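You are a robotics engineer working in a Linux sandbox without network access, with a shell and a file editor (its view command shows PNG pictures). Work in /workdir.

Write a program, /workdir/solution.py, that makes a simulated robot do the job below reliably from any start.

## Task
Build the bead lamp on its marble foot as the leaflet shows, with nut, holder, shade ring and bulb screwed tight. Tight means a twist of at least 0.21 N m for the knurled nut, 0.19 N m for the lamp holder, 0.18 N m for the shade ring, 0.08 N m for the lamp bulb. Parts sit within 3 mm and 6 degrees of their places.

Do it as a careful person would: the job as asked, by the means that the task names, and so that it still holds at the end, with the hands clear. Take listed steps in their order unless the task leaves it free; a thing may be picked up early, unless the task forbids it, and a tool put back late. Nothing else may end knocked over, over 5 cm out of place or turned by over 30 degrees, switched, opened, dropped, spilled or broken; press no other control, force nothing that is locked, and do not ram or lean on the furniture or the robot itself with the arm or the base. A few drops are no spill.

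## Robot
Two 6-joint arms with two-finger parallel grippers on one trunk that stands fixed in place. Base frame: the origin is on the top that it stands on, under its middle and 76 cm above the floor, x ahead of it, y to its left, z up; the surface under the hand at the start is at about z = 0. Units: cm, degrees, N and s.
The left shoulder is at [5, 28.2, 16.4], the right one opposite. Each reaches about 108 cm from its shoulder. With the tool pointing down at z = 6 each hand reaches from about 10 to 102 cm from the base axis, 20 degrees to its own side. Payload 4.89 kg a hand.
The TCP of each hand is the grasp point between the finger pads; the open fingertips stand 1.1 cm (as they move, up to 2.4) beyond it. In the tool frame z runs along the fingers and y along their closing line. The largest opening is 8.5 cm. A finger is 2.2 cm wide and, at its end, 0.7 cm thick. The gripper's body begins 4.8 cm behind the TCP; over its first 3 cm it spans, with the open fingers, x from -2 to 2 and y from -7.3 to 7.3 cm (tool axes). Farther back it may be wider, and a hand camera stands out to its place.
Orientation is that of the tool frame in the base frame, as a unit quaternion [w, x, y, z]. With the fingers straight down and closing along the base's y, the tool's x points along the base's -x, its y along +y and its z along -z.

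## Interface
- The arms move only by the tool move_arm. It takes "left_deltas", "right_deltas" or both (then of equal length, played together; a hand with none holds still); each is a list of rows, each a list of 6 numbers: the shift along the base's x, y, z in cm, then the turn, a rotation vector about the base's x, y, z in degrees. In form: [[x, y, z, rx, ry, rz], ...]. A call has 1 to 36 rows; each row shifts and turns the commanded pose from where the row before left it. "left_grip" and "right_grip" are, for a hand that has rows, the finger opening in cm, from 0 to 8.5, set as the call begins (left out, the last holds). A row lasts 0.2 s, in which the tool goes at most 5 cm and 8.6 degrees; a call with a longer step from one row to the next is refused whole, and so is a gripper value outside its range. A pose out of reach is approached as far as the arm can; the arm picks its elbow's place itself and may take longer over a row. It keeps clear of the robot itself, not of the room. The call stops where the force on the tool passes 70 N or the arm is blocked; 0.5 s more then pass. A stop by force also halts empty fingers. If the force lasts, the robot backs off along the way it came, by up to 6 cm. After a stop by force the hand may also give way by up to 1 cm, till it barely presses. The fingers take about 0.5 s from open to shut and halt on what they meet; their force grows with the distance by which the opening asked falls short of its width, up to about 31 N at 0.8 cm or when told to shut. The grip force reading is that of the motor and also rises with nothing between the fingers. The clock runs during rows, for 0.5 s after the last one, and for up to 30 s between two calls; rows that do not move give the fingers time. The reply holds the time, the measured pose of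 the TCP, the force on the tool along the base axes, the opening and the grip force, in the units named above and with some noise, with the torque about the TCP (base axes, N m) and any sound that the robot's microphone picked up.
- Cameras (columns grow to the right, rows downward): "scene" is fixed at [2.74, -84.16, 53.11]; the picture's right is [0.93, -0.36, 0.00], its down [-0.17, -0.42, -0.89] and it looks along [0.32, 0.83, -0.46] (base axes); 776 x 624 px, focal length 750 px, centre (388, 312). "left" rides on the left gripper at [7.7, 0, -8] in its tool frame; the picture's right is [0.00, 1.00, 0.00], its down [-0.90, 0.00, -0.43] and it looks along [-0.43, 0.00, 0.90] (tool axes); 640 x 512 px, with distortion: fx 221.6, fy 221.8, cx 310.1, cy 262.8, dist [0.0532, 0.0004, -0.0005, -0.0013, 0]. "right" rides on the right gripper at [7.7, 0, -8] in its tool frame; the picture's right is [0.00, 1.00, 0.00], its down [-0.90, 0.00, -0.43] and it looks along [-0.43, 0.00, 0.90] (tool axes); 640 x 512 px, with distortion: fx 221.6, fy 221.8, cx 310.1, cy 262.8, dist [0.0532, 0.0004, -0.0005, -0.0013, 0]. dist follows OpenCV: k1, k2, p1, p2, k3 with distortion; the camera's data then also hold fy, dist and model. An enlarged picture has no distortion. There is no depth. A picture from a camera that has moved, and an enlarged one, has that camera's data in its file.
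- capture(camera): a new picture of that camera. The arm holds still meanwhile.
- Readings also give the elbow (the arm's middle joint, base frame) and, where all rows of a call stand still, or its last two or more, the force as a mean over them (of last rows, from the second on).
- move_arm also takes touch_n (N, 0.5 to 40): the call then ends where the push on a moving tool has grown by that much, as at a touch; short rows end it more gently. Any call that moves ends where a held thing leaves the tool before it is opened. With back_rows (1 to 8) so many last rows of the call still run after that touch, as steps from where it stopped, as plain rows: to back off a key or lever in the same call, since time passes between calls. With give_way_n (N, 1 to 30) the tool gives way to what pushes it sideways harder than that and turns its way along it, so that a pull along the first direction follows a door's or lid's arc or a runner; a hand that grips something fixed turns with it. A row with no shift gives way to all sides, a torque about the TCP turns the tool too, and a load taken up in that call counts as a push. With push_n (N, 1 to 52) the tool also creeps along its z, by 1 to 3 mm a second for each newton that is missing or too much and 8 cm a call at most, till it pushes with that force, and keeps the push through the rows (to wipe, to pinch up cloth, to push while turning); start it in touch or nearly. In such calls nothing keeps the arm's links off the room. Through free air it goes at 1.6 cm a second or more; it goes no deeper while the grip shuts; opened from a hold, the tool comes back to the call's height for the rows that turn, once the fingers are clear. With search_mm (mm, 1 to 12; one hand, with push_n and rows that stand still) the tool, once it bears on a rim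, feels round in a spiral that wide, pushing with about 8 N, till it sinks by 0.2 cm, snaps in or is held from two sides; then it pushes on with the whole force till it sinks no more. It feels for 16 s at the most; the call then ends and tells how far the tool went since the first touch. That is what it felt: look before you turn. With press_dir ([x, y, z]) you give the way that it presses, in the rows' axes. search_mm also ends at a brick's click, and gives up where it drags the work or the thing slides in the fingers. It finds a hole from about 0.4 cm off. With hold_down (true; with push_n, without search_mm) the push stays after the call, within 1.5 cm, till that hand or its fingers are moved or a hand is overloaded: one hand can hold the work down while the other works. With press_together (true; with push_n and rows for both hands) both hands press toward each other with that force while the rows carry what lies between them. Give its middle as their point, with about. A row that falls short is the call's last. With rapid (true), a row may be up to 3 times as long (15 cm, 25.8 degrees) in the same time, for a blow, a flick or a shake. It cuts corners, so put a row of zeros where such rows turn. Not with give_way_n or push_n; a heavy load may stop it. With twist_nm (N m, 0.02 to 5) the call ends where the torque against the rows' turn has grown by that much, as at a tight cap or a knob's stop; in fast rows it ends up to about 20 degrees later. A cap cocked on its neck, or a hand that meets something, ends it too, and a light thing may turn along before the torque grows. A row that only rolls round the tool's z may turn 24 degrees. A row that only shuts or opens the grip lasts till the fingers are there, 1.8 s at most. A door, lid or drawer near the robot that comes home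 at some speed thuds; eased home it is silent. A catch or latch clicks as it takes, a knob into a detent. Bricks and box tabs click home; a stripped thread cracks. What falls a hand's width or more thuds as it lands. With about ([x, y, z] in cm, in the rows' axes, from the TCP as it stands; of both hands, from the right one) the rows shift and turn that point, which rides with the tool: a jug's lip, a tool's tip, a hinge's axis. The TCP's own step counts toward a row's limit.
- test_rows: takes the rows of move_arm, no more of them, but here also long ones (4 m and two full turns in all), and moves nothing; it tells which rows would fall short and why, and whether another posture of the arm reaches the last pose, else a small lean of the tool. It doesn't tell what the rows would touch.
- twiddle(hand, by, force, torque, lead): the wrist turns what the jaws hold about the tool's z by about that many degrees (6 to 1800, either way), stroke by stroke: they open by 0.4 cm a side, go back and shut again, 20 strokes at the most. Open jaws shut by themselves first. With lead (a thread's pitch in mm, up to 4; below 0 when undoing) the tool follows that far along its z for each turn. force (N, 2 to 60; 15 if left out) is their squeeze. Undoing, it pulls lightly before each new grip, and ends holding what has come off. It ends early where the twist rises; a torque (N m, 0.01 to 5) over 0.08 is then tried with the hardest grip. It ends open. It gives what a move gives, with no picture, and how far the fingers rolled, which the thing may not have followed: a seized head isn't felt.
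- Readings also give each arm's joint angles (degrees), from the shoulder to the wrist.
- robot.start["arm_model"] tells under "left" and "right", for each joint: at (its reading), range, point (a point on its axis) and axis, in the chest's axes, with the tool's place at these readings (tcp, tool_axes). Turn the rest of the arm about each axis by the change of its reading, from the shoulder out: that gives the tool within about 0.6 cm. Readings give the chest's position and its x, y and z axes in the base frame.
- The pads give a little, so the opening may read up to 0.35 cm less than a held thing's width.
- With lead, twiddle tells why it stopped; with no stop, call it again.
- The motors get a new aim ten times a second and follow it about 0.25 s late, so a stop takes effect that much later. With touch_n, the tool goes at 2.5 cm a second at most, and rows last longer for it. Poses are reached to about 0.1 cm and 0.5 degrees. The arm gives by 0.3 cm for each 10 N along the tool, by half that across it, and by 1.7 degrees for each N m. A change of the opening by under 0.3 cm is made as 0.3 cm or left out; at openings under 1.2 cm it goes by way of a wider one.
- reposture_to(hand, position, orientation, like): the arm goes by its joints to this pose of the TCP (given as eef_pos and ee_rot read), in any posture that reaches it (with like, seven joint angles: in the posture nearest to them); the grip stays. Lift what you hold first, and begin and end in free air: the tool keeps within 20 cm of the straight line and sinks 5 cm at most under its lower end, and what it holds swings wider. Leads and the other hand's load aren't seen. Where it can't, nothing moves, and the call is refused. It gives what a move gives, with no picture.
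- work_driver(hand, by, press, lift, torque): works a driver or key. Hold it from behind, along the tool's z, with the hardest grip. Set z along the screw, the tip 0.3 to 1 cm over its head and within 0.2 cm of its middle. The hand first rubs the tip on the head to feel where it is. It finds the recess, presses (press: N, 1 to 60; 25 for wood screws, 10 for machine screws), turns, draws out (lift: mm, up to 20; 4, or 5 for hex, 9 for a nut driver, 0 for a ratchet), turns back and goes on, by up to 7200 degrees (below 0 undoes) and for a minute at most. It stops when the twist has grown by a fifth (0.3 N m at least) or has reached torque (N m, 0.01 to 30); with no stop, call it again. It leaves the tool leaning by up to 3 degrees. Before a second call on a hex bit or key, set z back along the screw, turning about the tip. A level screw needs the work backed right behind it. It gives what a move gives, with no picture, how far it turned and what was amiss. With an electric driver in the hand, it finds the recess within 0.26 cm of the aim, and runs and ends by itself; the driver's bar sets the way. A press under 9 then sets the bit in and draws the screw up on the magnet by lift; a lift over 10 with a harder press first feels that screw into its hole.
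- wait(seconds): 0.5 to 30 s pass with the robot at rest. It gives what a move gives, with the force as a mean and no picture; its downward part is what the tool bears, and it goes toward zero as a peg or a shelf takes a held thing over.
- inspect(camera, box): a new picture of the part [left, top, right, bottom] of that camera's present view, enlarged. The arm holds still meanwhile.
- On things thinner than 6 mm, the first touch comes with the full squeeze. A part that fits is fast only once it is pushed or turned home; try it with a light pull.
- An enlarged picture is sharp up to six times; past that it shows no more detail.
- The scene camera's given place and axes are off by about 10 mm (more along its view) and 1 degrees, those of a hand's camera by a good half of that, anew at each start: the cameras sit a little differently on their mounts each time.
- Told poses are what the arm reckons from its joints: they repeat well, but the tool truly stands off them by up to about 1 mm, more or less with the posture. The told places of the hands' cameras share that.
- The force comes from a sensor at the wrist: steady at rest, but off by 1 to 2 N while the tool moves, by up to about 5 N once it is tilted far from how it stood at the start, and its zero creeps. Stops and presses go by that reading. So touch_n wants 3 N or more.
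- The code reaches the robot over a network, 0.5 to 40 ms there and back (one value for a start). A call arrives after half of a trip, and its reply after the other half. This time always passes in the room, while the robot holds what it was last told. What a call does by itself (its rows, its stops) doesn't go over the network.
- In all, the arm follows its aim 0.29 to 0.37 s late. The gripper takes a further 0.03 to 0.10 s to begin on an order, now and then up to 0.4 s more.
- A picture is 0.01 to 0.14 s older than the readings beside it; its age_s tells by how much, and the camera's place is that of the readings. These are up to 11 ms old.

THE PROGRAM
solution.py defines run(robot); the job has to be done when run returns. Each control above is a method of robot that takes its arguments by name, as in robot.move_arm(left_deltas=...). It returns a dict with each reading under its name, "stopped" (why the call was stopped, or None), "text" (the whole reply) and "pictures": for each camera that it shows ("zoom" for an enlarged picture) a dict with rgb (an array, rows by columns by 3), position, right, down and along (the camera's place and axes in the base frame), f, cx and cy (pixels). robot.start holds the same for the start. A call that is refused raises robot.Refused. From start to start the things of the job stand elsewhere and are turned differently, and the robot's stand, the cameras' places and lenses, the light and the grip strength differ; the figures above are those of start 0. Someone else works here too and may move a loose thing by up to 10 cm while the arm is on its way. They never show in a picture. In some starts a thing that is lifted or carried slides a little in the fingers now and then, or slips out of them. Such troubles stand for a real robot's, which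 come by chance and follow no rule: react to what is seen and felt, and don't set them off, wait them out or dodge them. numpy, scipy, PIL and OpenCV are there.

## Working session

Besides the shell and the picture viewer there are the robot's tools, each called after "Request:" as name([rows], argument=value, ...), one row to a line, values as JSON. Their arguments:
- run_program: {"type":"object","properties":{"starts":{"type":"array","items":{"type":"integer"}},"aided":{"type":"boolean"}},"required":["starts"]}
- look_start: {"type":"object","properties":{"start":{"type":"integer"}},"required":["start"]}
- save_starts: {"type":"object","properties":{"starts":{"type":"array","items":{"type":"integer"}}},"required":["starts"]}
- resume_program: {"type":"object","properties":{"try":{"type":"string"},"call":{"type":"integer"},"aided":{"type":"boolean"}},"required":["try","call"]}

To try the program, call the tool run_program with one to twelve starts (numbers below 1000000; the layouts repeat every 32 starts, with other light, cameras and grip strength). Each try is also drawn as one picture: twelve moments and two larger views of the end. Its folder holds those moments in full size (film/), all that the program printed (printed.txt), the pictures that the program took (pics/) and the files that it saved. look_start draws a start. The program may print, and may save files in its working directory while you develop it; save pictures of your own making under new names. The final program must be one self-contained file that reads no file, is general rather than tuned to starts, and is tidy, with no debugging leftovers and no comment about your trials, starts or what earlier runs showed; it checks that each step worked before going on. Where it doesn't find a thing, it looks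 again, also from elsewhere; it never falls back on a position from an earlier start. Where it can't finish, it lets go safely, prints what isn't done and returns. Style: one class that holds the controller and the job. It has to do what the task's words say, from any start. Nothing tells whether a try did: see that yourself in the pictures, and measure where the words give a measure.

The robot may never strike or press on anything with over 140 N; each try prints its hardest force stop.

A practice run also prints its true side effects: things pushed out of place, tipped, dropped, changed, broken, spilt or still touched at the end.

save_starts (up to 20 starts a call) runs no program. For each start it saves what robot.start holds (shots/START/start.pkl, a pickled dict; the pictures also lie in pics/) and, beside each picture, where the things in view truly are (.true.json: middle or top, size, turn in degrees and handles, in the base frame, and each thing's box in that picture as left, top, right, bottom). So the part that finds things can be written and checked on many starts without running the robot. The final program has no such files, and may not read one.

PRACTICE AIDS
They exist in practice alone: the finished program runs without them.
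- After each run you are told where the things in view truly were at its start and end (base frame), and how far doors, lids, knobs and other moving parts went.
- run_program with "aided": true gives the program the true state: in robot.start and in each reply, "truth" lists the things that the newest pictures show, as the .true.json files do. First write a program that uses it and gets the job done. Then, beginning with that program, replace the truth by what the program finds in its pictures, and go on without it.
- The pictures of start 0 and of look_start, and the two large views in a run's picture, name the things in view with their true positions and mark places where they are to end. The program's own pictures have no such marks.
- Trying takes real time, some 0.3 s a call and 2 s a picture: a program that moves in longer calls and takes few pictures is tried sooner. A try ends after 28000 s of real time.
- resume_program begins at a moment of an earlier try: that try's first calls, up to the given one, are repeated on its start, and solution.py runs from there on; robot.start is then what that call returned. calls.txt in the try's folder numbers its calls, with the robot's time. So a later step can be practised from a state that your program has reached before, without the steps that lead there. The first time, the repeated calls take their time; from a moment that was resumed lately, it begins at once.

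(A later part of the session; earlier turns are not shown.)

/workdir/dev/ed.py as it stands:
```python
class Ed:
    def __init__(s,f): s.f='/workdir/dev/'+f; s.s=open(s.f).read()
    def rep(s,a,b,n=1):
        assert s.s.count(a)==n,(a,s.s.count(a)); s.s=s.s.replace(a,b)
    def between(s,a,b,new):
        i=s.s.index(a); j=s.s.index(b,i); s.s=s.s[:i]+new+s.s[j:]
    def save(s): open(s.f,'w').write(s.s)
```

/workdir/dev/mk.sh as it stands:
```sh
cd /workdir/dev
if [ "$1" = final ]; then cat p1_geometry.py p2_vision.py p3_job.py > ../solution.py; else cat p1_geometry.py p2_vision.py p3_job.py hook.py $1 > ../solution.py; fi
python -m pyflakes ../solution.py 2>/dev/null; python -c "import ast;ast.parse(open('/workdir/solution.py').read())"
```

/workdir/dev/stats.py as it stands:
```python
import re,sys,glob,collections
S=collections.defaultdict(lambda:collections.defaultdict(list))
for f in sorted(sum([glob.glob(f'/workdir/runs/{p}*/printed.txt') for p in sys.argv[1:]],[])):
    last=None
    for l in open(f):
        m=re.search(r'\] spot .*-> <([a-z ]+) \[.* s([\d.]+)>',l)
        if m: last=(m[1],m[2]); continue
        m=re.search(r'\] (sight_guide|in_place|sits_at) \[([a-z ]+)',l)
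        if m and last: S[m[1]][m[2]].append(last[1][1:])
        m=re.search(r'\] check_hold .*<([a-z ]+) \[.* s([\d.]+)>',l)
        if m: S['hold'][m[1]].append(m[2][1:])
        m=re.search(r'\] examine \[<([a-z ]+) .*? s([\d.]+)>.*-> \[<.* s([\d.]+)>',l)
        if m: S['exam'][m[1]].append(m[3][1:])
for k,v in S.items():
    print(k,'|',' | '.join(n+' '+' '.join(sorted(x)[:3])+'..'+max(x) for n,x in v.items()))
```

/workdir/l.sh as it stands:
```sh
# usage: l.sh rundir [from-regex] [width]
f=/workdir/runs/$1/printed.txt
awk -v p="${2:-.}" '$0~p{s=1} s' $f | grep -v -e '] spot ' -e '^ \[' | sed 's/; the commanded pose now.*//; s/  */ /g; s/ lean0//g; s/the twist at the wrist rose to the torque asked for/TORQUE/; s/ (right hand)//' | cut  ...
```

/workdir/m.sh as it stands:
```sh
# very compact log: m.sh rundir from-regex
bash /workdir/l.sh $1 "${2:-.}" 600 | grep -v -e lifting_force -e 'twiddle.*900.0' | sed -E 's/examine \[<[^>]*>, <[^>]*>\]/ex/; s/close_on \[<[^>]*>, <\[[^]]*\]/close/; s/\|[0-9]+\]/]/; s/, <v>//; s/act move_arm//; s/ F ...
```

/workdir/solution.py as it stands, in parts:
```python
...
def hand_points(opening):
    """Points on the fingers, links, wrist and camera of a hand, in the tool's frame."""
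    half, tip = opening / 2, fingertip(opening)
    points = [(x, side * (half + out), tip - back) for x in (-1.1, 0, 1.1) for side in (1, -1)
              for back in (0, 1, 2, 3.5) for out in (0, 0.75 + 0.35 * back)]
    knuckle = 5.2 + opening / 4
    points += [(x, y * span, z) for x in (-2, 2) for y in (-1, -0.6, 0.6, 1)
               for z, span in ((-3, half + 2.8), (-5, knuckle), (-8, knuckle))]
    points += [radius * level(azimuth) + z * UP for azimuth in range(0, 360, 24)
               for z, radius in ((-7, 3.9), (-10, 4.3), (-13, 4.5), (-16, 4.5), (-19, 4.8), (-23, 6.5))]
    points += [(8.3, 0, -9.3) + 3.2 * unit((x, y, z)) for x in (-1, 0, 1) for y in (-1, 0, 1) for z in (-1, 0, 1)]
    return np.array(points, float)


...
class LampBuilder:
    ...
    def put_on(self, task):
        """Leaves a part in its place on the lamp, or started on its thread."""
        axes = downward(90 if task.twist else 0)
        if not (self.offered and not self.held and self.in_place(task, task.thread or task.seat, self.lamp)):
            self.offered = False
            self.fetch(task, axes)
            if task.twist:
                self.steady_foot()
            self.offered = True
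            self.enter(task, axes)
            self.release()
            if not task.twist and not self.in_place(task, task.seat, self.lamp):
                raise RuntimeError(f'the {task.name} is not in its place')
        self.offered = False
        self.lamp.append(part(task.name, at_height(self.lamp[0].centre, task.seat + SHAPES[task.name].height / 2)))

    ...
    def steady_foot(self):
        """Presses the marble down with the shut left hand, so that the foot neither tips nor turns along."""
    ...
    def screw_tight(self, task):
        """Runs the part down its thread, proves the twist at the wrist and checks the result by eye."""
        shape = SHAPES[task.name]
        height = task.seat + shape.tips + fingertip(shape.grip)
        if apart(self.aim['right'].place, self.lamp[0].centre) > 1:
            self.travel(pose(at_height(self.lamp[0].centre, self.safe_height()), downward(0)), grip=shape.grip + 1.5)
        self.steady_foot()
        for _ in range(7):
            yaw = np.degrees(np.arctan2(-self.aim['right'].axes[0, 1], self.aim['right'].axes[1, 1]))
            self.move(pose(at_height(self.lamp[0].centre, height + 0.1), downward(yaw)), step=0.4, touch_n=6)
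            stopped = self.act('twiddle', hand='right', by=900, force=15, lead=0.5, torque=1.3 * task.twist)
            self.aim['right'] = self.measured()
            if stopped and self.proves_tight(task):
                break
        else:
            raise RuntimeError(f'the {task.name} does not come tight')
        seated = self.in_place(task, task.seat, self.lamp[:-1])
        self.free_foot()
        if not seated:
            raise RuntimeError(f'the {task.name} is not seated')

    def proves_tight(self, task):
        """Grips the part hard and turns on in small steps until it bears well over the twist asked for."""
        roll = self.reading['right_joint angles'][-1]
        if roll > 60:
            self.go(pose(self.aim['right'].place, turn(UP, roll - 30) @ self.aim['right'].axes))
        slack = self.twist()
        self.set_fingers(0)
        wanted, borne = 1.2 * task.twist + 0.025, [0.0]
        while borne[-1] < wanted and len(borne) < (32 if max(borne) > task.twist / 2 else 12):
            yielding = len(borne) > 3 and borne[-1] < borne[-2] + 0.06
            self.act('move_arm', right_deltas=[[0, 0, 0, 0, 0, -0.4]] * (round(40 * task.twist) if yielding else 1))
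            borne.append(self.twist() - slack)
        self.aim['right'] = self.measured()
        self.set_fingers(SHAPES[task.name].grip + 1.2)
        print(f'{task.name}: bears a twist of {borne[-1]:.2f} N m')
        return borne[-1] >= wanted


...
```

```bash
cd /workdir; cat dev/probe.py; cat dev/nutlib.py; grep -n -B1 -A3 twiddle runs/030_start88/calls.txt | head -30 | cut -c1-150; for r in 025 026 027; do echo == $r; cut -c1-260 runs/${r}_start57/printed.txt | head -40; done
```

```text
_pt=LampBuilder.proves_tight
def _pt2(self,task):
    ok=_pt(self,task)
    if ok and self.lamp[0].centre[1]>-2:
        print('PROBE',task.name,end=' ')
        self.twist(); self.set_fingers(0)
        for _ in range(16):
            self.act('move_arm', right_deltas=[[0,0,0,0,0,-0.5]]*6+STILL*3); print(self.reading['right_moment'][2],end=' ')
        print()
        self.aim['right']=self.measured(); self.set_fingers(SHAPES[task.name].grip+1.2)
    return ok
LampBuilder.proves_tight=_pt2
import numpy as np
STILL=[[0.0]*6]
class P:
    def __init__(s,robot): s.r=robot; s.R=robot.start
    def act(s,c,**k): s.R=getattr(s.r,c)(**k); return s.R
    def truth(s):
        T={t['name']:t for t in s.r.inspect(camera='right',box=[210,150,410,310]).get('truth',[])}
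        return ' '.join(f"{k[:6]}:{T[k]['yaw']:.0f}/{T[k]['centre'][2]}" for k in ('knurled nut','red bead','oak bead','lamp foot') if k in T)
    def show(s,tag,tr=True):
        R=s.R; print(tag,f"t{R['time_s']:.0f} z{R['right_eef_pos'][2]} j{R['right_joint angles'][-1]} M{R['right_moment'][2]} F{R['right_ft_force']} o{R['right_opening']} g{R['right_finger_force']}",s.truth() if tr else '',R['stopped'] or '',flush=True)
    def turn(s,deg,n=1,**k): return s.act('move_arm',right_deltas=[[0,0,0,0,0,-deg]]*n,**k)
    def grip(s,o): return s.act('move_arm',right_deltas=STILL*5,right_grip=o)
374-374 502.9 s move_arm
375:375 563.9 s twiddle
376-376 565.0 s move_arm
377:377 627.2 s twiddle
378-378 628.2 s move_arm
379:379 676.2 s twiddle
380-380 677.2 s wait
381-381 678.3 s wait
382-382 679.3 s wait
--
509-509 843.7 s move_arm
510:510 859.3 s twiddle
511-511 861.9 s move_arm
512-512 863.0 s wait
513-513 864.0 s wait
--
641-641 1027.9 s move_arm
642:642 1078.4 s twiddle
643-643 1080.2 s move_arm
644-644 1081.3 s wait
645-645 1082.3 s wait
--
773-773 1244.8 s move_arm
774:774 1314.5 s twiddle
775-775 1315.6 s move_arm
776:776 1382.3 s twiddle
777-777 1383.8 s wait
778-778 1385.7 s move_arm
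779-779 1389.2 s move_arm
--
== 025
start t624 z13.99 j81.8 M0.01 F[0.2, 0.7, 0.7] o4.16 g0.1 knurle:-66/11.7 red be:-74/10.3 oak be:-163/4.2 lamp f:-92/6.6 the twist at the wrist rose to the torque asked for
grip t626 z14.01 j81.8 M0.04 F[-0.1, 0.7, 1.3] o2.88 g37.8 knurle:-66/11.7 red be:-74/10.3 oak be:-163/4.2 lamp f:-92/6.6 
0.33 t630 z14.01 j84.8 M0.16 F[0.5, 0.9, 0.2] o2.88 g38.2 knurle:-67/11.7 red be:-76/10.3 oak be:-163/4.2 lamp f:-92/6.6 
0.35 t634 z14.01 j87.9 M0.17 F[-2.9, 1.0, 0.0] o2.88 g37.6 knurle:-69/11.7 red be:-77/10.3 oak be:-163/4.2 lamp f:-92/6.6 
0.35 t639 z14.01 j91.3 M0.17 F[0.4, 0.7, 0.4] o2.88 g38.2 knurle:-70/11.7 red be:-78/10.3 oak be:-164/4.2 lamp f:-92/6.6 
0.26 t643 z14.01 j94.3 M0.2 F[-3.1, 1.2, 0.8] o2.88 g37.8 knurle:-71/11.7 red be:-79/10.3 oak be:-164/4.2 lamp f:-92/6.6 
0.24 t647 z14.01 j97.5 M0.19 F[0.5, 1.3, 0.2] o2.88 g37.9 knurle:-72/11.7 red be:-80/10.3 oak be:-164/4.2 lamp f:-92/6.6 
0.24 t652 z14.0 j100.6 M0.18 F[0.4, 1.0, 0.2] o2.88 g38.3 knurle:-72/11.7 red be:-80/10.3 oak be:-164/4.2 lamp f:-92/6.6 
0.16 t656 z14.01 j104.1 M0.14 F[-0.1, 1.2, 0.7] o2.83 g38.0 knurle:-72/11.7 red be:-80/10.3 oak be:-164/4.2 lamp f:-92/6.6 
0.1 t660 z14.01 j107.5 M0.07 F[0.1, 0.5, 0.3] o2.83 g38.1 knurle:-72/11.7 red be:-80/10.3 oak be:-164/4.2 lamp f:-92/6.6 
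0.03 t664 z14.01 j110.7 M-0.01 F[0.9, 1.0, 0.2] o2.81 g37.4 knurle:-72/11.7 red be:-80/10.3 oak be:-164/4.2 lamp f:-92/6.6 
0.25 t669 z14.02 j113.6 M0.13 F[2.9, 5.6, 0.1] o2.76 g37.9 knurle:-72/11.7 red be:-80/10.3 oak be:-164/4.2 lamp f:-92/6.6 
0.45 t673 z14.02 j116.9 M0.3 F[-1.2, 0.1, 5.1] o2.76 g37.9 knurle:-73/11.7 red be:-81/10.3 oak be:-164/4.2 lamp f:-92/6.6 
0.47 t678 z14.02 j120.0 M0.22 F[-0.3, 0.9, 0.8] o2.81 g37.8 knurle:-75/11.7 red be:-83/10.3 oak be:-165/4.2 lamp f:-93/6.6 
0.55 t682 z14.01 j123.0 M0.29 F[-3.5, 1.7, 0.4] o2.81 g37.5 knurle:-78/11.7 red be:-85/10.3 oak be:-165/4.2 lamp f:-93/6.6 
0.5 t686 z14.01 j126.3 M0.25 F[-3.2, 0.6, 0.3] o2.83 g38.0 knurle:-79/11.7 red be:-86/10.3 oak be:-166/4.2 lamp f:-93/6.6 
0.46 t690 z13.99 j129.4 M0.23 F[-2.9, 2.2, 0.1] o2.83 g37.8 knurle:-81/11.7 red be:-87/10.3 oak be:-166/4.2 lamp f:-94/6.6 
0.43 t695 z13.99 j132.6 M0.35 F[-4.9, -0.5, 3.6] o2.83 g37.4 knurle:-82/11.7 red be:-88/10.3 oak be:-166/4.2 lamp f:-94/6.6 
open t697 z13.99 j132.6 M0.02 F[0.1, 0.9, 0.1] o4.23 g0.1 knurle:-82/11.7 red be:-88/10.3 oak be:-166/4.2 lamp f:-94/6.6 
== 026
grip t627 z13.81 j81.8 M0.07 F[0.1, 0.8, 1.5] o2.88 g38.4 knurle:-66/11.7 red be:-74/10.3 oak be:-163/4.2 lamp f:-92/6.6 
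[0.34, 0.19, 0.19, 0.17] t639 z13.81 j86.2 M0.17 F[0.5, 1.0, 0.9] o2.88 g37.8 knurle:-70/11.7 red be:-78/10.3 oak be:-163/4.2 lamp f:-92/6.6 
[0.33, 0.23, 0.23, 0.15] t652 z13.81 j90.1 M0.15 F[0.2, 0.8, 0.6] o2.88 g37.6 knurle:-73/11.7 red be:-81/10.3 oak be:-164/4.2 lamp f:-92/6.6 
[0.38, 0.24, 0.23, 0.19] t664 z13.8 j94.5 M0.19 F[0.5, 0.5, 0.5] o2.88 g38.1 knurle:-76/11.7 red be:-83/10.3 oak be:-165/4.2 lamp f:-93/6.6 
[0.33, 0.26, 0.19, 0.23, 0.16, 0.14] t688 z13.8 j99.1 M0.14 F[-3.4, 0.7, 0.8] o2.88 g38.0 knurle:-78/11.7 red be:-85/10.3 oak be:-165/4.2 lamp f:-93/6.6 
[0.29, 0.21, 0.19, 0.17] t700 z13.8 j103.2 M0.17 F[0.7, 1.6, 0.3] o2.88 g37.7 knurle:-79/11.7 red be:-86/10.3 oak be:-165/4.2 lamp f:-93/6.6 
[0.25, 0.18, 0.22, 0.11] t713 z13.79 j107.5 M0.11 F[0.2, 0.7, 0.9] o2.88 g38.0 knurle:-79/11.7 red be:-87/10.3 oak be:-165/4.2 lamp f:-93/6.6 
[0.18, 0.14, 0.09, 0.09] t725 z13.79 j112.0 M0.09 F[0.5, 1.0, 1.0] o2.83 g37.9 knurle:-79/11.7 red be:-87/10.3 oak be:-165/4.2 lamp f:-93/6.6 
[0.01, 0.0, -0.08, -0.04] t738 z13.79 j116.5 M-0.04 F[0.9, 1.5, 0.8] o2.81 g37.1 knurle:-79/11.7 red be:-87/10.3 oak be:-166/4.2 lamp f:-93/6.6 
[0.22, 0.17, 0.13, 0.09] t750 z13.79 j120.4 M0.09 F[-3.5, 0.9, 0.3] o2.76 g37.8 knurle:-79/11.7 red be:-87/10.3 oak be:-166/4.2 lamp f:-93/6.6 
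[0.38, 0.34, 0.25, 0.19, 0.11, 0.2] t774 z13.79 j124.5 M0.2 F[-3.7, 1.1, -0.1] o2.76 g38.0 knurle:-81/11.7 red be:-89/10.3 oak be:-166/4.2 lamp f:-93/6.6 
[0.54, 0.28, 0.32, 0.31] t786 z13.79 j129.0 M0.31 F[-4.1, 0.7, 0.2] o2.81 g37.6 knurle:-84/11.7 red be:-91/10.3 oak be:-167/4.2 lamp f:-93/6.6 
[0.42, 0.24, 0.19, 0.18] t799 z13.76 j133.2 M0.18 F[-3.0, 1.5, 0.5] o2.81 g37.7 knurle:-87/11.7 red be:-93/10.3 oak be:-167/4.2 lamp f:-94/6.6 
open t800 z13.78 j133.6 M0.01 F[-0.4, 0.5, 0.5] o4.21 g0.0 knurle:-87/11.7 red be:-93/10.3 oak be:-167/4.2 lamp f:-94/6.6 
== 027
grip t627 z13.81 j81.8 M0.07 F[0.1, 0.8, 1.5] o2.88 g38.4 knurle:-66/11.7 red be:-74/10.3 oak be:-163/4.2 lamp f:-92/6.6 
0.15 mean 0.15 sd 0.03 max 0.25 t647 z13.81 j82.2 M0.2 F[0.2, -0.1, 1.1] o2.88 g37.8 knurle:-66/11.7 red be:-75/10.3 oak be:-163/4.2 lamp f:-92/6.6 
0.2 mean 0.17 sd 0.04 max 0.26 t667 z13.81 j83.2 M0.11 F[0.8, 0.4, 0.9] o2.88 g37.8 knurle:-67/11.7 red be:-76/10.3 oak be:-163/4.2 lamp f:-92/6.6 
0.2 mean 0.17 sd 0.04 max 0.26 t687 z13.81 j84.2 M0.19 F[-0.3, 0.2, 1.8] o2.88 g37.9 knurle:-68/11.7 red be:-76/10.3 oak be:-163/4.2 lamp f:-92/6.6 
0.25 mean 0.18 sd 0.04 max 0.26 t707 z13.8 j85.9 M0.15 F[0.4, 0.3, 0.8] o2.88 g38.4 knurle:-69/11.7 red be:-78/10.3 oak be:-164/4.2 lamp f:-92/6.6 
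0.25 mean 0.19 sd 0.03 max 0.26 t727 z13.8 j87.7 M0.18 F[-0.2, 0.6, 0.9] o2.88 g37.5 knurle:-71/11.7 red be:-79/10.3 oak be:-164/4.2 lamp f:-92/6.6 
0.3 mean 0.23 sd 0.05 max 0.37 t747 z13.8 j90.2 M0.18 F[-0.5, 0.5, 1.5] o2.88 g37.7 knurle:-73/11.7 red be:-81/10.3 oak be:-164/4.2 lamp f:-93/6.6 
open t749 z13.81 j90.2 M-0.01 F[-0.4, 0.8, 0.9] o4.16 g0.1 knurle:-73/11.7 red be:-81/10.3 oak be:-164/4.2 lamp f:-93/6.6 
tw0.35 1], [-0.0004, -0.0001, 1.0]] fingers rolled: 0.0 strokes: 2  t761 z13.86 j91.2 M0.01 F[0.3, 0.7, 0.4] o4.28 g0.2 knurle:-73/11.7 red be:-81/10.3 oak be:-164/4.2 lamp f:-93/6.6 the twist at the wrist rose to the torque asked for
tw0.42 ], [-0.0004, -0.0001, 1.0]] fingers rolled: 20.0 strokes: 2  t774 z13.96 j116.5 M0.02 F[-0.1, 0.9, 0.5] o4.28 g0.0 knurle:-74/11.7 red be:-82/10.3 oak be:-165/4.2 lamp f:-93/6.6 the twist at the wrist rose to the torque asked for
tw0.5 ], [-0.0004, -0.0001, 1.0]] fingers rolled: 31.0 strokes: 4  t804 z14.06 j119.6 M-0.03 F[-0.3, 0.9, 0.5] o4.21 g0.0 knurle:-75/11.7 red be:-83/10.3 oak be:-165/4.2 lamp f:-93/6.6 the twist at the wrist rose to the torque asked for
```

```bash
cd /workdir; bash m.sh 030_start121 'ring: done' 150 | awk '/bulb: done/{exit}{print}'; echo ======; bash m.sh 030_start66 'bulb: done' 150 | awk '/shade: done/{exit}{print}'; echo =====; bash m.sh 030_start78 'nut: done' 150 | awk '/ring: done/{exit}{print}'
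```

```text
ring: done
[1735] ex -> [<bulb [35.4 -9.62 2.11] t76.4 s0.77>] d[-0.1 -0.02 0.01] t76
[1740]  left [35.81, -7.44, 6.55] (left hand): touch
[1740] close yaw79>] -> False left o3.0 None
[1748] ex -> [<bulb [35.4 -9.64 2.12] t77.3 s0.74>] d[-0.1 -0.04 0.02] t76
[1752]  left [35.79, -7.38, 6.53] (left hand): touch
[1752] close yaw79>] -> False left o3.0 None
[1760] ex -> [<bulb [35.4 -9.61 2.02] t77.7 s0.73>] d[-0.1 -0.01 -0.08] t76
[1765]  left [35.86, -7.41, 6.53] (left hand): touch
[1765] close yaw79>] -> False left o3.0 None
[1772] ex -> [<bulb [35.38 -9.62 2.1 ] t77.1 s0.70>] d[-0.12 -0.02 0. ] t76
[1780] close yaw79 lean22>] -> True left o1.6 <bulb [1.81 0. 0.95] t124.7 s0.70>
[1795]  left [36.71, 13.75, 2.94] (left hand): touch
[1801] set_down 
[1806] ex -> [<bulb [36.84 15.09 1.22] t77.4 s0.66>] d[ 0.04 -0.01 0.02] t76
[1814] close yaw-115>] -> True left o1.41 <bulb [2.26 0. 1.4 ] t102.5 s0.66>
[1827] set_down 
[1836] ex -> [<bulb [37.37 15.31 1.23] t73.1 s0.60>] d[-0.03 0.01 0.03] t76
[1846] close yaw41>] -> True left o1.41 <bulb [-2.23 0. 1.36] t106.6 s0.60>
[1867] close yaw-50>] -> True right o3.12 <bulb [0.03 0. 2.1 ] t0.2 s0.60>
[1875] hand_over 
[1880] load <bulb [ 0.07 -0.03 2.06] t3.8 s0.64> d[-0.01 0.03 -0.08] t4
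[1880] guide True [34.53 1.35] d[ 0.03 -0.05 0. ] t0
[1889]  left [35.9, 6.73, 3.8] F [-8.9, 0.8, 30.4] Mz 0.12 o 0.0 
[1891] load <bulb [ 0.08 -0.02 2.06] t3.8 s0.67> d[-0.04 0. -0.06] t4
[1891] guide True [34.51 1.34] d[ 0.01 -0.06 0. ] t0
[1899]  right [34.5, 1.31, 19.48]: touch
[1905]  right [34.52, 1.38, 19.31] F [-0.2, -0.2, 3.5] Mz 0.04 o 3.12 
[1912] start_thread [bulb] -> True 14.46
[1988] act twiddle right [34.54, 1.35, 18.58] F [0.4, 0.5, 0.4] Mz 0.01 o 4.48 fingers rolled: 844.0 strokes: 7 stopped: TORQUE
0.02 0.02 0.12 0.12 0.14 0.14 bulb: bears a twist of 0.13 N m
[2023] in_place [bulb] -> True <bulb [34.42 1.29 16.57] t5.7 s0.89> d[-0.08 -0.11 -0.03] t0
======
bulb: done
[1287] ex -> [<shade [ 36.22 -39.74 4.21] t8.8 s0.70>] d[ 0.02 -0.04 0.01] t9
[1295] close yaw-60>] -> True right o7.34 <shade [0.28 0. 2.02] t8.8 s0.70>
[1307]  right [34.4, 10.39, 6.65]: touch
[1314] set_down 
[1318] ex -> [<shade [34.3 10.35 3.7 ] t0.0 s0.64>] d[ 0.1 -0.05 0. ] t0
[1329] close yaw-0>] -> True right o7.34 <shade [0.02 0. 1.99] t0.1 s0.64>
[1334] load <shade [0.05 0.02 1.99] t0.1 s0.64> d[ 0.01 -0.04 -0.03] t0
[1334] guide True [30.87 -3.67] d[-0.03 0.03 0. ] t0
[1343]  right [30.93, -3.69, 19.54]: touch
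[1343] load <shade [0.02 0.01 1.99] t0.1 s0.69> d[ 0.11 0.02 -0.05] t0
[1343] slip_on [shade] -> True 13.85
[1351] in_place [shade] -> True <shade [30.86 -3.71 17.55] t0.5 s0.70> d[ 0.06 -0.01 -0.05] t0
=====
nut: done
[765] ex -> [<holder [30.06 19.47 2.15] t22.5 s0.65>] d[ 0.06 -0.03 -0.05] t22
[772] close yaw-15>] -> True right o2.67 <holder [0.33 0. 2.72] t22.5 s0.65>
[786] set_down 
[790] ex -> [<holder [32.65 1.22 1.6 ] t0.0 s0.61>] d[-0.05 0.02 0. ] t0
[798] close yaw-0>] -> True right o2.73 <holder [-0.03 0. 2.5 ] t0.5 s0.61>
[805] load <holder [-0.1 0.02 2.5 ] t0.5 s0.51> d[-0.02 0. 0.04] t0
[805] guide True [ 31.33 -12.47] d[ 0.03 -0.07 0. ] t0
[814]  left [32.74, -7.11, 3.79] F [-5.5, 2.0, 30.3] Mz -0.09 o 0.0 
[816] load <holder [-0.07 0.02 2.5 ] t0.5 s0.54> d[ 0.04 -0.03 0.06] t0
[816] guide True [ 31.34 -12.47] d[ 0.04 -0.07 0. ] t0
[822]  right [31.38, -12.51, 17.06]: touch
[828]  right [31.36, -12.41, 16.98] F [0.1, 0.3, 0.2] Mz 0.04 o 2.73 
[832] start_thread [holder] -> True 12.88
[902] act twiddle right [31.37, -12.46, 16.55] F [-0.3, 1.1, 0.6] Mz 0.01 o 4.08 fingers rolled: 849.0 strokes: 7 stopped: TORQUE
0.01 0.21 0.20 0.17 0.19 0.22 0.26 holder: bears a twist of 0.25 N m
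[943] in_place [holder] -> True <holder [ 31.31 -12.46 14.14] t0.2 s0.57> d[0.01 0.04 0.04] t0
holder: done
[978] ex -> [<dish [ 19.46 -41.01 1.4 ] t0.0 s0.67>] d[ 0.06 -0.01 0. ] t0
[984]  left [21.44, -37.61, 4.43] (left hand): touch
[984] close yaw-30>] -> False left o2.0 None
[995] ex -> [None] 
The dish is not where it was.
[1004] survey dish(20,-34 t1 s0.64)
[1016] ex -> [<dish [ 20.37 -34.2 1.4 ] t0.0 s0.61>] d[0.07 0. 0. ] t0
[1024] close yaw-0>] -> True left o0.4 <dish [ 0.01 -3.98 2.26] t0.1 s0.61>
[1030] load <dish [-0.08 -3.95 2.26] t0.1 s0.59> d[-0.01 0.03 -0.01] t0
[1030] guide True [ 31.4 -12.47] d[0.1 0.03 0. ] t0
[1040] load <dish [-0.12 -3.93 2.26] t0.1 s0.61> d[ 0.1 0.02 -0.03] t0
[1040] slip_on [dish] -> True 13.67
[1048] in_place [dish] -> True <dish [ 31.44 -12.44 14.32] t0.4 s0.61> d[0.04 0.06 0.02] t0
dish: done
[1075] ex -> [<ring [ 19.85 -22.86 1.6 ] t0.0 s0.76>] d[0.05 0.04 0. ] t0
[1083] close yaw-0>] -> True left o3.95 <ring [-0.04 0. 2.02] t0.2 s0.76>
[1099] set_down 
[1112] ex -> [<ring [34.38 1.5 0.8 ] t0.0 s0.60>] d[-0.02 0. 0. ] t0
[1120] close yaw15>] -> True right o3.95 <ring [-0.03 0. 2.04] t0.2 s0.60>
[1126] load <ring [-0.09 0. 2.04] t0.2 s0.67> d[ 0.03 -0.02 -0.01] t1
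[1126] guide True [ 31.34 -12.46] d[-0.06 0.04 -0. ] t0
[1135]  left [32.74, -7.04, 3.79] F [-3.5, 2.1, 30.2] Mz -0.22 o 0.0 
[1137] load <ring [-0.11 -0. 2.04] t0.2 s0.71> d[ 0.04 0.08 -0.02] t0
[1137] guide True [ 31.34 -12.46] d[-0.06 0.04 -0. ] t0
[1146]  right [31.34, -12.54, 17.32]: touch
[1151]  right [31.39, -12.39, 17.21] F [-0.6, -0.5, 3.6] Mz 0.03 o 3.95 
[1155] start_thread [ring] -> True 14.37
[1227] act twiddle right [31.39, -12.51, 16.57] F [-0.3, 0.7, 1.0] Mz 0.0 o 5.88 fingers rolled: 849.0 strokes: 7 stopped: TORQUE
0.00 0.12 0.12 0.10 0.10 0.18 0.19 0.22 0.23 0.20 0.21 0.42 ring: bears a twist of 0.42 N m
[1293] in_place [ring] -> True <ring [ 31.29 -12.44 14.68] t0.6 s0.81> d[-0.01 0.06 -0.02] t0
```

```bash
cd /workdir; python dev/stats.py 030; grep -c 'slip_on.*False' runs/030_*/printed.txt; grep -c 'start_thread.*False' runs/030_*/printed.txt;  grep -c 'close_on.*-> False' runs/030_*/printed.txt
```

```text
exam | collar .72 .72 .73...76 | oak bead .57 .59 .60...70 | spacer .60 .61 .62...82 | teal bead .53 .58 .59...67 | red bead .61 .63 .63...71 | nut .61 .62 .65...75 | holder .55 .55 .57...65 | dish .57 .61 .62...68 | ring .60 .74 .75...78 | bulb .60 .60 .66...81 | shade .64 .66 .69...78 | lid .52 .55 .55...59
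sight_guide | collar .53 .53 .53...59 | oak bead .65 .68 .68...72 | spacer .55 .60 .60...70 | teal bead .65 .67 .67...72 | red bead .68 .68 .69...74 | nut .66 .66 .67...71 | holder .46 .53 .55...69 | dish .56 .56 .57...61 | ring .46 .47 .48...57 | bulb .44 .46 .46...55 | shade .59 .59 .60...65 | lid .75 .75 .76...80
in_place | collar .63 .65 .71...76 | oak bead .69 .70 .70...75 | spacer .69 .70 .71...78 | teal bead .62 .63 .63...69 | red bead .69 .72 .74...79 | nut .64 .64 .65...68 | holder .60 .60 .60...65 | dish .57 .59 .59...63 | ring .78 .79 .82...87 | bulb .85 .85 .86...88 | shade .71 .71 .71...76 | lid .60 .62 .62...65
runs/030_start121/printed.txt:1
runs/030_start64/printed.txt:0
runs/030_start66/printed.txt:0
runs/030_start72/printed.txt:0
runs/030_start76/printed.txt:1
runs/030_start77/printed.txt:1
runs/030_start78/printed.txt:0
runs/030_start88/printed.txt:0
runs/030_start121/printed.txt:0
runs/030_start64/printed.txt:0
runs/030_start66/printed.txt:0
runs/030_start72/printed.txt:0
runs/030_start76/printed.txt:1
runs/030_start77/printed.txt:0
runs/030_start78/printed.txt:0
runs/030_start88/printed.txt:0
runs/030_start121/printed.txt:4
runs/030_start64/printed.txt:1
runs/030_start66/printed.txt:1
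runs/030_start72/printed.txt:3
runs/030_start76/printed.txt:1
runs/030_start77/printed.txt:1
runs/030_start78/printed.txt:1
runs/030_start88/printed.txt:0
```

```bash
cd /workdir; for s in 121 64 66 72 76 77 78; do echo == $s; bash l.sh 030_start$s . 400 | grep -B2 'close_on.*-> False' | grep -v '^--' | sed -E 's/examine \[<[^>]*>, <[^>]*>\]/ex/; s/stopped in row//; s/\|[0-9]+\]/]/' | cut -c1-170; done
```

```text
== 121
red bead: done
[394] ex -> [<nut [29.05 27.54 1.04] t21.1 s0.67>, <v>] TRUE d[ 0.05 -0.06 0.04] t23
[402] close_on [<nut [29.05 27.54 1.04] t21.1 s0.67>, <[29.1 27.53 3.38] yaw30>] -> False right o0.0 None
[1735] ex -> [<bulb [35.4 -9.62 2.11] t76.4 s0.77>, <v>] TRUE d[-0.1 -0.02 0.01] t76
[1740] act move_arm left [35.81, -7.44, 6.55] F [0.5, -0.5, 1.1] Mz 0.0 o 3.0  4 (left hand): touch
[1740] close_on [<bulb [35.4 -9.62 2.11] t76.4 s0.77>, <[35.82 -7.43 3.47] yaw79>] -> False left o3.0 None
[1748] ex -> [<bulb [35.4 -9.64 2.12] t77.3 s0.74>, <v>] TRUE d[-0.1 -0.04 0.02] t76
[1752] act move_arm left [35.79, -7.38, 6.53] F [0.4, -0.3, 1.5] Mz -0.02 o 3.0  4 (left hand): touch
[1752] close_on [<bulb [35.4 -9.64 2.12] t77.3 s0.74>, <[35.82 -7.44 3.46] yaw79>] -> False left o3.0 None
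[1760] ex -> [<bulb [35.4 -9.61 2.02] t77.7 s0.73>, <v>] TRUE d[-0.1 -0.01 -0.08] t76
[1765] act move_arm left [35.86, -7.41, 6.53] F [-0.6, -1.0, 0.9] Mz -0.02 o 3.0  4 (left hand): touch
[1765] close_on [<bulb [35.4 -9.61 2.02] t77.7 s0.73>, <[35.84 -7.4 3.36] yaw79>] -> False left o3.0 None
== 64
shade: done
[1891] ex -> [<lid [ 38.05 -20.73 2.15] t0.0 s0.55>, <v>] TRUE d[ 0.05 -0.03 -0.05] t0
[1899] close_on [<lid [ 38.05 -20.73 2.15] t0.0 s0.55>, <[ 38.05 -20.73 4.67] yaw-0>] -> False right o0.0 None
== 66
holder: done
[866] ex -> [<dish [ 20.61 -32.77 1.4 ] t0.0 s0.66>, <v>] TRUE d[0.01 0.13 0. ] t0
[872] close_on [<dish [ 20.61 -32.77 1.4 ] t0.0 s0.66>, <[ 18.61 -29.31 3.69] yaw30>] -> False left o2.02 None
== 72
[194] ex -> [<spacer [15.05 14.81 0.45] t0.0 s0.74>, <v>] TRUE d[ 0.05 0.01 -0.05] t0
[200] act move_arm right [15.08, 14.86, 3.05] F [-0.2, -1.3, 1.6] Mz 0.02 o 3.95  5: touch
[200] close_on [<spacer [15.05 14.81 0.45] t0.0 s0.74>, <[15.05 14.81 2.54] yaw-15>] -> False right o3.95 None
[208] ex -> [<spacer [15.06 14.82 0.45] t0.0 s0.75>, <v>] TRUE d[ 0.06 0.02 -0.05] t0
[214] act move_arm right [15.07, 14.83, 3.05] F [-0.4, 0.0, 0.4] Mz 0.01 o 3.95  5: touch
[214] close_on [<spacer [15.06 14.82 0.45] t0.0 s0.75>, <[15.06 14.82 2.54] yaw30>] -> False right o3.95 None
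[222] ex -> [<spacer [14.99 14.85 0.45] t0.0 s0.74>, <v>] TRUE d[-0.01 0.05 -0.05] t0
[227] act move_arm right [14.99, 14.84, 3.05] F [-1.8, -0.8, 1.3] Mz -0.01 o 3.95  5: touch
[227] close_on [<spacer [14.99 14.85 0.45] t0.0 s0.74>, <[14.99 14.85 2.54] yaw-45>] -> False right o3.95 None
== 76
shade: done
[1461] ex -> [<lid [ 37.5 -23.44 2.15] t0.0 s0.55>, <v>] TRUE d[ 0. -0.14 -0.05] t0
[1469] close_on [<lid [ 37.5 -23.44 2.15] t0.0 s0.55>, <[ 37.5 -23.44 4.67] yaw-0>] -> False right o0.0 None
== 77
collar: done
[187] ex -> [<oak bead [ 22.3 -26.08 2.1 ] t0.0 s0.68>, <v>] TRUE d[-0. 0.02 0. ] t0
[195] close_on [<oak bead [ 22.3 -26.08 2.1 ] t0.0 s0.68>, <[ 22.3 -26.08 2.92] yaw45>] -> False left o0.0 None
== 78
[978] ex -> [<dish [ 19.46 -41.01 1.4 ] t0.0 s0.67>, <v>] TRUE d[ 0.06 -0.01 0. ] t0
[984] act move_arm left [21.44, -37.61, 4.43] F [0.6, 0.3, 1.5] Mz -0.04 o 2.0  5 (left hand): touch
[984] close_on [<dish [ 19.46 -41.01 1.4 ] t0.0 s0.67>, <[ 21.46 -37.54 3.69] yaw-30>] -> False left o2.0 None
```

```bash
cd /workdir; cat dev/rv.py; sed -n 85,150p dev/p1_geometry.py
```

```text
from vt import *
import glob
from PIL import Image
exec(open('/workdir/dev/p3_job.py').read())
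class Run:
    def __init__(s,name):
        s.d='/workdir/runs/'+name; s.V=pickle.load(open(s.d+'/views.pkl','rb'))
        s.files=sorted(glob.glob(s.d+'/pics/*_zoom.png'),key=lambda f:int(os.path.basename(f).split('_')[0]))
        s.table={}
        for h in SIDE:
            n=[v['n'] for v in s.V if v['who']=='overview' and v['side']==h][:3]
            if n: s.table[h]=np.median(np.concatenate([tones(np.array(Image.open(s.files[k]).convert('RGB')))[::8,::8].reshape(-1,3) for k in n]),axis=0)
    def find(s,who=None,task=None,t0=0,t1=1e9):
        return [v['n'] for v in s.V if (not who or v['who']==who) and (not task or v['task']==task) and t0<=v['time']<=t1 and v['n']<len(s.files)]
    def view(s,n):
        d=dict(s.V[n]); rgb=np.array(Image.open(s.files[n]).convert('RGB'))
        d.update(tone=tones(rgb),rgb=rgb,blurred={},table=s.table[d['side']])
        v=Record(**d); v.lamp=[part(*t) for t in v.lamp]; v.loose=[part(*t) for t in v.loose]; v.held=v.held and part(*v.held)
        return v
def sheet(ims,cols,f='/tmp/m.png',w=426):
    ims=[cv2.resize(i,(w,w*4//5),interpolation=cv2.INTER_AREA) for i in ims]
    while len(ims)%cols: ims.append(ims[0]*0)
    Image.fromarray(np.vstack([np.hstack(ims[k:k+cols]) for k in range(0,len(ims),cols)])).save(f)
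def pear():
    """The bulb: a screw base, a tapering neck and a round globe."""
    arc = np.radians(np.linspace(-30, 90, 11))
    globe = np.c_[1.6 * np.cos(arc), 4.0 + 1.6 * np.sin(arc)].round(3)
    base = [(0, 0), (0.25, 0), (0.64, 0.35), (0.68, 1.65), (0.78, 1.9), (0.95, 2.45)]
    return turned(base + [*globe], 'white', tips=2.5)


SHAPES = {
    'foot': turned([(0, 0), (5.5, 0), (5.5, 1.5), (5.45, 1.66), (5.33, 1.77), (5.2, 1.8), (0.5, 1.8), (0.5, 13.0),
                    (0.4, 13.1), (0, 13.1)], 'white'),
    'rod tip': turned([(0, 0), (0.5, 0), (0.5, 2.1), (0.4, 2.2), (0, 2.2)], 'brass'),
    'collar': turned([(0.55, 0), (2.1, 0), (2.1, 0.8), (1.3, 1.02), (0.55, 1.1)], 'brass'),
    'oak bead': bead(5.6, 2.6, 'wood'),
    'spacer': turned([(0.55, 0), (1.195, 0), (1.195, 0.9), (0.64, 0.9), (0.55, 0.78)], 'steel'),
    'teal bead': bead(4.4, 2.2, 'teal'),
    'red bead': bead(3.5, 1.7, 'red'),
    'nut': turned([(0.52, 0), (1.45, 0), (1.45, 1.0), (0.6, 1.0), (0.52, 0.9)], 'brass', tips=0.3),
    'holder': turned([(0, 0), (1.8, 0), (1.8, 1.2), (1.38, 1.2), (1.38, 3.08), (1.27, 3.2), (0.87, 3.2),
                      (0.76, 3.08), (0.76, 1.8), (0, 1.8)], 'black', grip=2.75, tips=1.75),
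    'dish': turned([(1.45, 0), (4.15, 0), (4.15, 1.2), (3.92, 1.2), (3.83, 1.1), (3.83, 0.5), (3.6, 0.25),
                    (1.45, 0.25)], 'brass', grip=0.35, tips=0.5),
    'ring': turned([(1.43, 0), (2.0, 0), (2.0, 1.6), (1.52, 1.6), (1.43, 1.5)], 'white', tips=0.6),
    'bulb': pear(),
    'shade': turned([(3.45, 0), (3.76, 0), (3.76, 7.4), (3.45, 7.4)], 'opal', tips=4.2),
    'lid': turned([(0, 0), (3.35, 0), (3.35, 0.6), (4.1, 0.6), (4.1, 1.05), (3.98, 1.2), (0.76, 1.2), (0.76, 2.58),
                   (0.66, 2.7), (0, 2.7)], 'wood', grip=1.56, tips=1.45),
    'bulb stand': turned([(0.8, 0), (1.25, 0), (1.25, 1.6), (0.8, 1.6)], 'board'),
}


def part(name, centre, axis=UP, score=0.0):
    return Record(name=name, shape=SHAPES[name], centre=np.array(centre, float), axis=unit(axis), score=score)


def lies(thing):
    return thing.axis[2] < (0.7 if thing.name == 'bulb' else 0.5)


def inside(thing, points):
    """Which of the points lie in the thing's material."""
    offset = points - thing.centre
    along = offset @ thing.axis
    radial = np.sqrt(np.maximum((offset * offset).sum(axis=-1) - along * along, 0))
    solid = thing.shape.solid
    rows = np.clip(np.round((along + thing.shape.height / 2) * 50 + 1), 0, solid.shape[0] - 1).astype(int)
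    return solid[rows, np.minimum(np.round(radial * 50), solid.shape[1] - 1).astype(int)]


def depth_below(shape, axis):
    """How far the shape's lowest point lies below its centre."""
    return float((shape.corners[:, 0] * np.hypot(axis[0], axis[1]) - shape.corners[:, 1] * axis[2]).max())


def fingertip(opening):
    """How far the fingertips stand beyond the TCP."""
    return float(np.interp(opening, [0, 1.3, 2.5, 4, 5.5, 7, 8.5], [2.38, 2.43, 2.39, 2.23, 2.0, 1.61, 1.08]))


def in_fingers(hand, points):
    """Which of the points lie in the fingers of a hand, given as place, axes and opening."""
    x, y, z = np.moveaxis((points - hand.place) @ hand.axes, -1, 0)
    behind = fingertip(hand.opening) - z
    out = np.abs(y) - hand.opening / 2
    return (behind > -0.1) & (np.abs(x) < 1.25) & (out > -0.08) & (out < 0.9 + 0.4 * behind)
```

```bash
cd /workdir; python - <<'E'
from PIL import Image
import glob
a=Image.open('start0/pics/000_scene.png'); print(a.size)
fs=sorted(glob.glob('runs/030_start121/film/*')); print(fs)
E
```

```text
(776, 624)
['runs/030_start121/film/00_0s.png', 'runs/030_start121/film/01_58s.png', 'runs/030_start121/film/02_120s.png', 'runs/030_start121/film/03_190s.png', 'runs/030_start121/film/04_301s.png', 'runs/030_start121/film/05_463s.png', 'runs/030_start121/film/06_716s.png', 'runs/030_start121/film/07_978s.png', 'runs/030_start121/film/08_1203s.png', 'runs/030_start121/film/09_1485s.png', 'runs/030_start121/film/10_1801s.png', 'runs/030_start121/film/11_2128s.png']
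```

View /workdir/runs/030_start121/film.png

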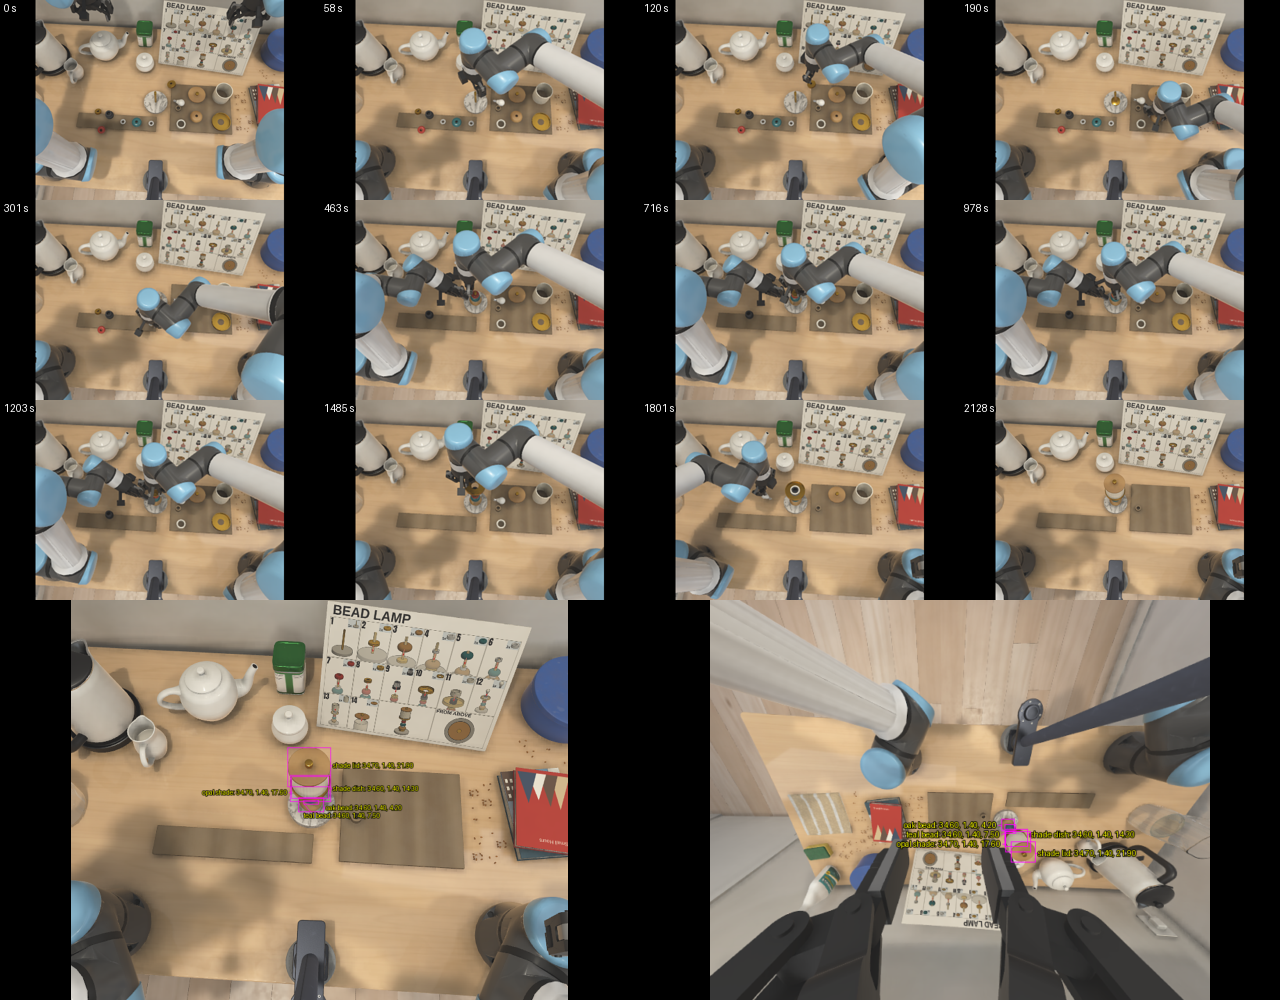

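```bash
cd /workdir/dev; cat > /tmp/e.py <<'E'
import sys; sys.path.insert(0,'/workdir/dev')
from ed import Ed
e=Ed('p3_job.py')
e.rep("((-7, 3.9), (-10, 4.3), (-13, 4.5), (-16, 4.5), (-19, 4.8), (-23, 6.5))","((-6, 3.9), (-8, 5.0), (-13, 5.0), (-19, 5.0), (-23, 6.5))")
e.rep("""        self.steady_foot()
        for _ in range(7):
""","""        self.steady_foot()
        margin = 0.2 * task.twist + 0.025
        for attempt in range(9):
""")
e.rep("""            if stopped and self.proves_tight(task):
                break
""","""            if stopped or attempt > 2:
                if self.proves_tight(task, task.twist + margin):
                    break
                margin *= 0.6
""")
e.rep("""    def proves_tight(self, task):
        \"\"\"Grips the part hard and turns on in small steps until it bears well over the twist asked for.\"\"\"
""","""    def proves_tight(self, task, wanted):
        \"\"\"Grips the part hard and turns on in small steps; tells whether it comes to bear the wanted twist at rest.\"\"\"
""")
e.rep("        wanted, borne = 1.2 * task.twist + 0.025, [0.0]\n","        borne = [0.0]\n")
e.rep("{borne[-1]:.2f} N m')","{max(borne):.2f} N m')")
e.save()
E
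python /tmp/e.py; bash mk.sh final; awk 'length>120' ../solution.py; wc ../solution.py; sed -n 1,85p p1_geometry.py
```

```text
 1436  8624 74597 ../solution.py
"""Builds the bead lamp on its marble foot. Units are cm, degrees, N and N m, in the base frame."""
from itertools import product
from types import SimpleNamespace as Record

import cv2
import numpy as np
from numpy.lib.stride_tricks import sliding_window_view
from scipy.optimize import least_squares
from scipy.spatial.transform import Rotation

X, Y, UP = np.eye(3)
BOARD = 0.8
MARBLE = 1.8


# ---------------------------------------------------------------- geometry

def unit(v):
    v = np.asarray(v, float)
    return v / (np.linalg.norm(v, axis=-1, keepdims=True) + 1e-12)


def level(azimuth):
    """The level unit vector at this azimuth."""
    return np.array([np.cos(np.radians(azimuth)), np.sin(np.radians(azimuth)), 0.0])


def turn(axis, degrees):
    return Rotation.from_rotvec(unit(axis) * np.radians(degrees)).as_matrix()


def angle(a, b):
    return float(np.degrees(np.arccos(np.clip(unit(a) @ unit(b), -1, 1))))


def swing(a, b):
    """The smallest rotation that takes direction a to direction b."""
    normal = np.cross(a, b)
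    return turn(normal if np.linalg.norm(normal) > 1e-9 else np.cross(a, [0.6, 0.8, 0.0]), angle(a, b))


def downward(yaw):
    """Tool axes with the fingers straight down; at yaw 0 the camera is on the robot's side."""
    return turn(UP, yaw) @ np.diag([-1.0, 1.0, -1.0])


def apart(a, b):
    """Distance between two places, seen from above."""
    return float(np.hypot(a[0] - b[0], a[1] - b[1]))


def at_height(place, z):
    return np.array([place[0], place[1], z], float)


# ---------------------------------------------------------------- the parts

def turned(profile, colour, grip=0.0, tips=0.15):
    """A turned part, from its half section as (radius, height) corners, counter-clockwise.

    grip is its width between the fingers, tips the height of the fingertips over its underside.
    """
    corners = np.array(profile, float)
    radius, height = corners.max(axis=0)
    corners[:, 1] -= height / 2
    sides = np.roll(corners, -1, axis=0) - corners
    normals = unit(sides[:, ::-1] * [1, -1])
    before = np.roll(normals, 1, axis=0)
    solid = np.zeros((int(height * 50) + 4, int(radius * 50) + 3), np.uint8)
    cv2.fillPoly(solid, [np.round((corners + [0, height / 2 + 0.02]) * 800).astype(np.int32)], 1, shift=4)
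    return Record(corners=corners, sides=sides, normals=normals, rounded=unit(normals + before),
                  sharp=(normals * before).sum(axis=1) < 0.87, radius=radius, height=height,
                  solid=solid > 0, colour=colour, grip=grip or 2 * radius, tips=tips)


def bead(diameter, height, colour):
    """A bead with flat ends, a rounded flank and a chamfered bore."""
    flat = diameter / 4
    arc = np.radians(np.linspace(-90, 90, 15))
    flank = np.c_[flat + flat * np.cos(arc), height / 2 * (1 + np.sin(arc))]
    bore = [(0.65, height), (0.55, height - 0.12), (0.55, 0.12), (0.65, 0)]
    return turned([*flank, *bore], colour)


def pear():
```

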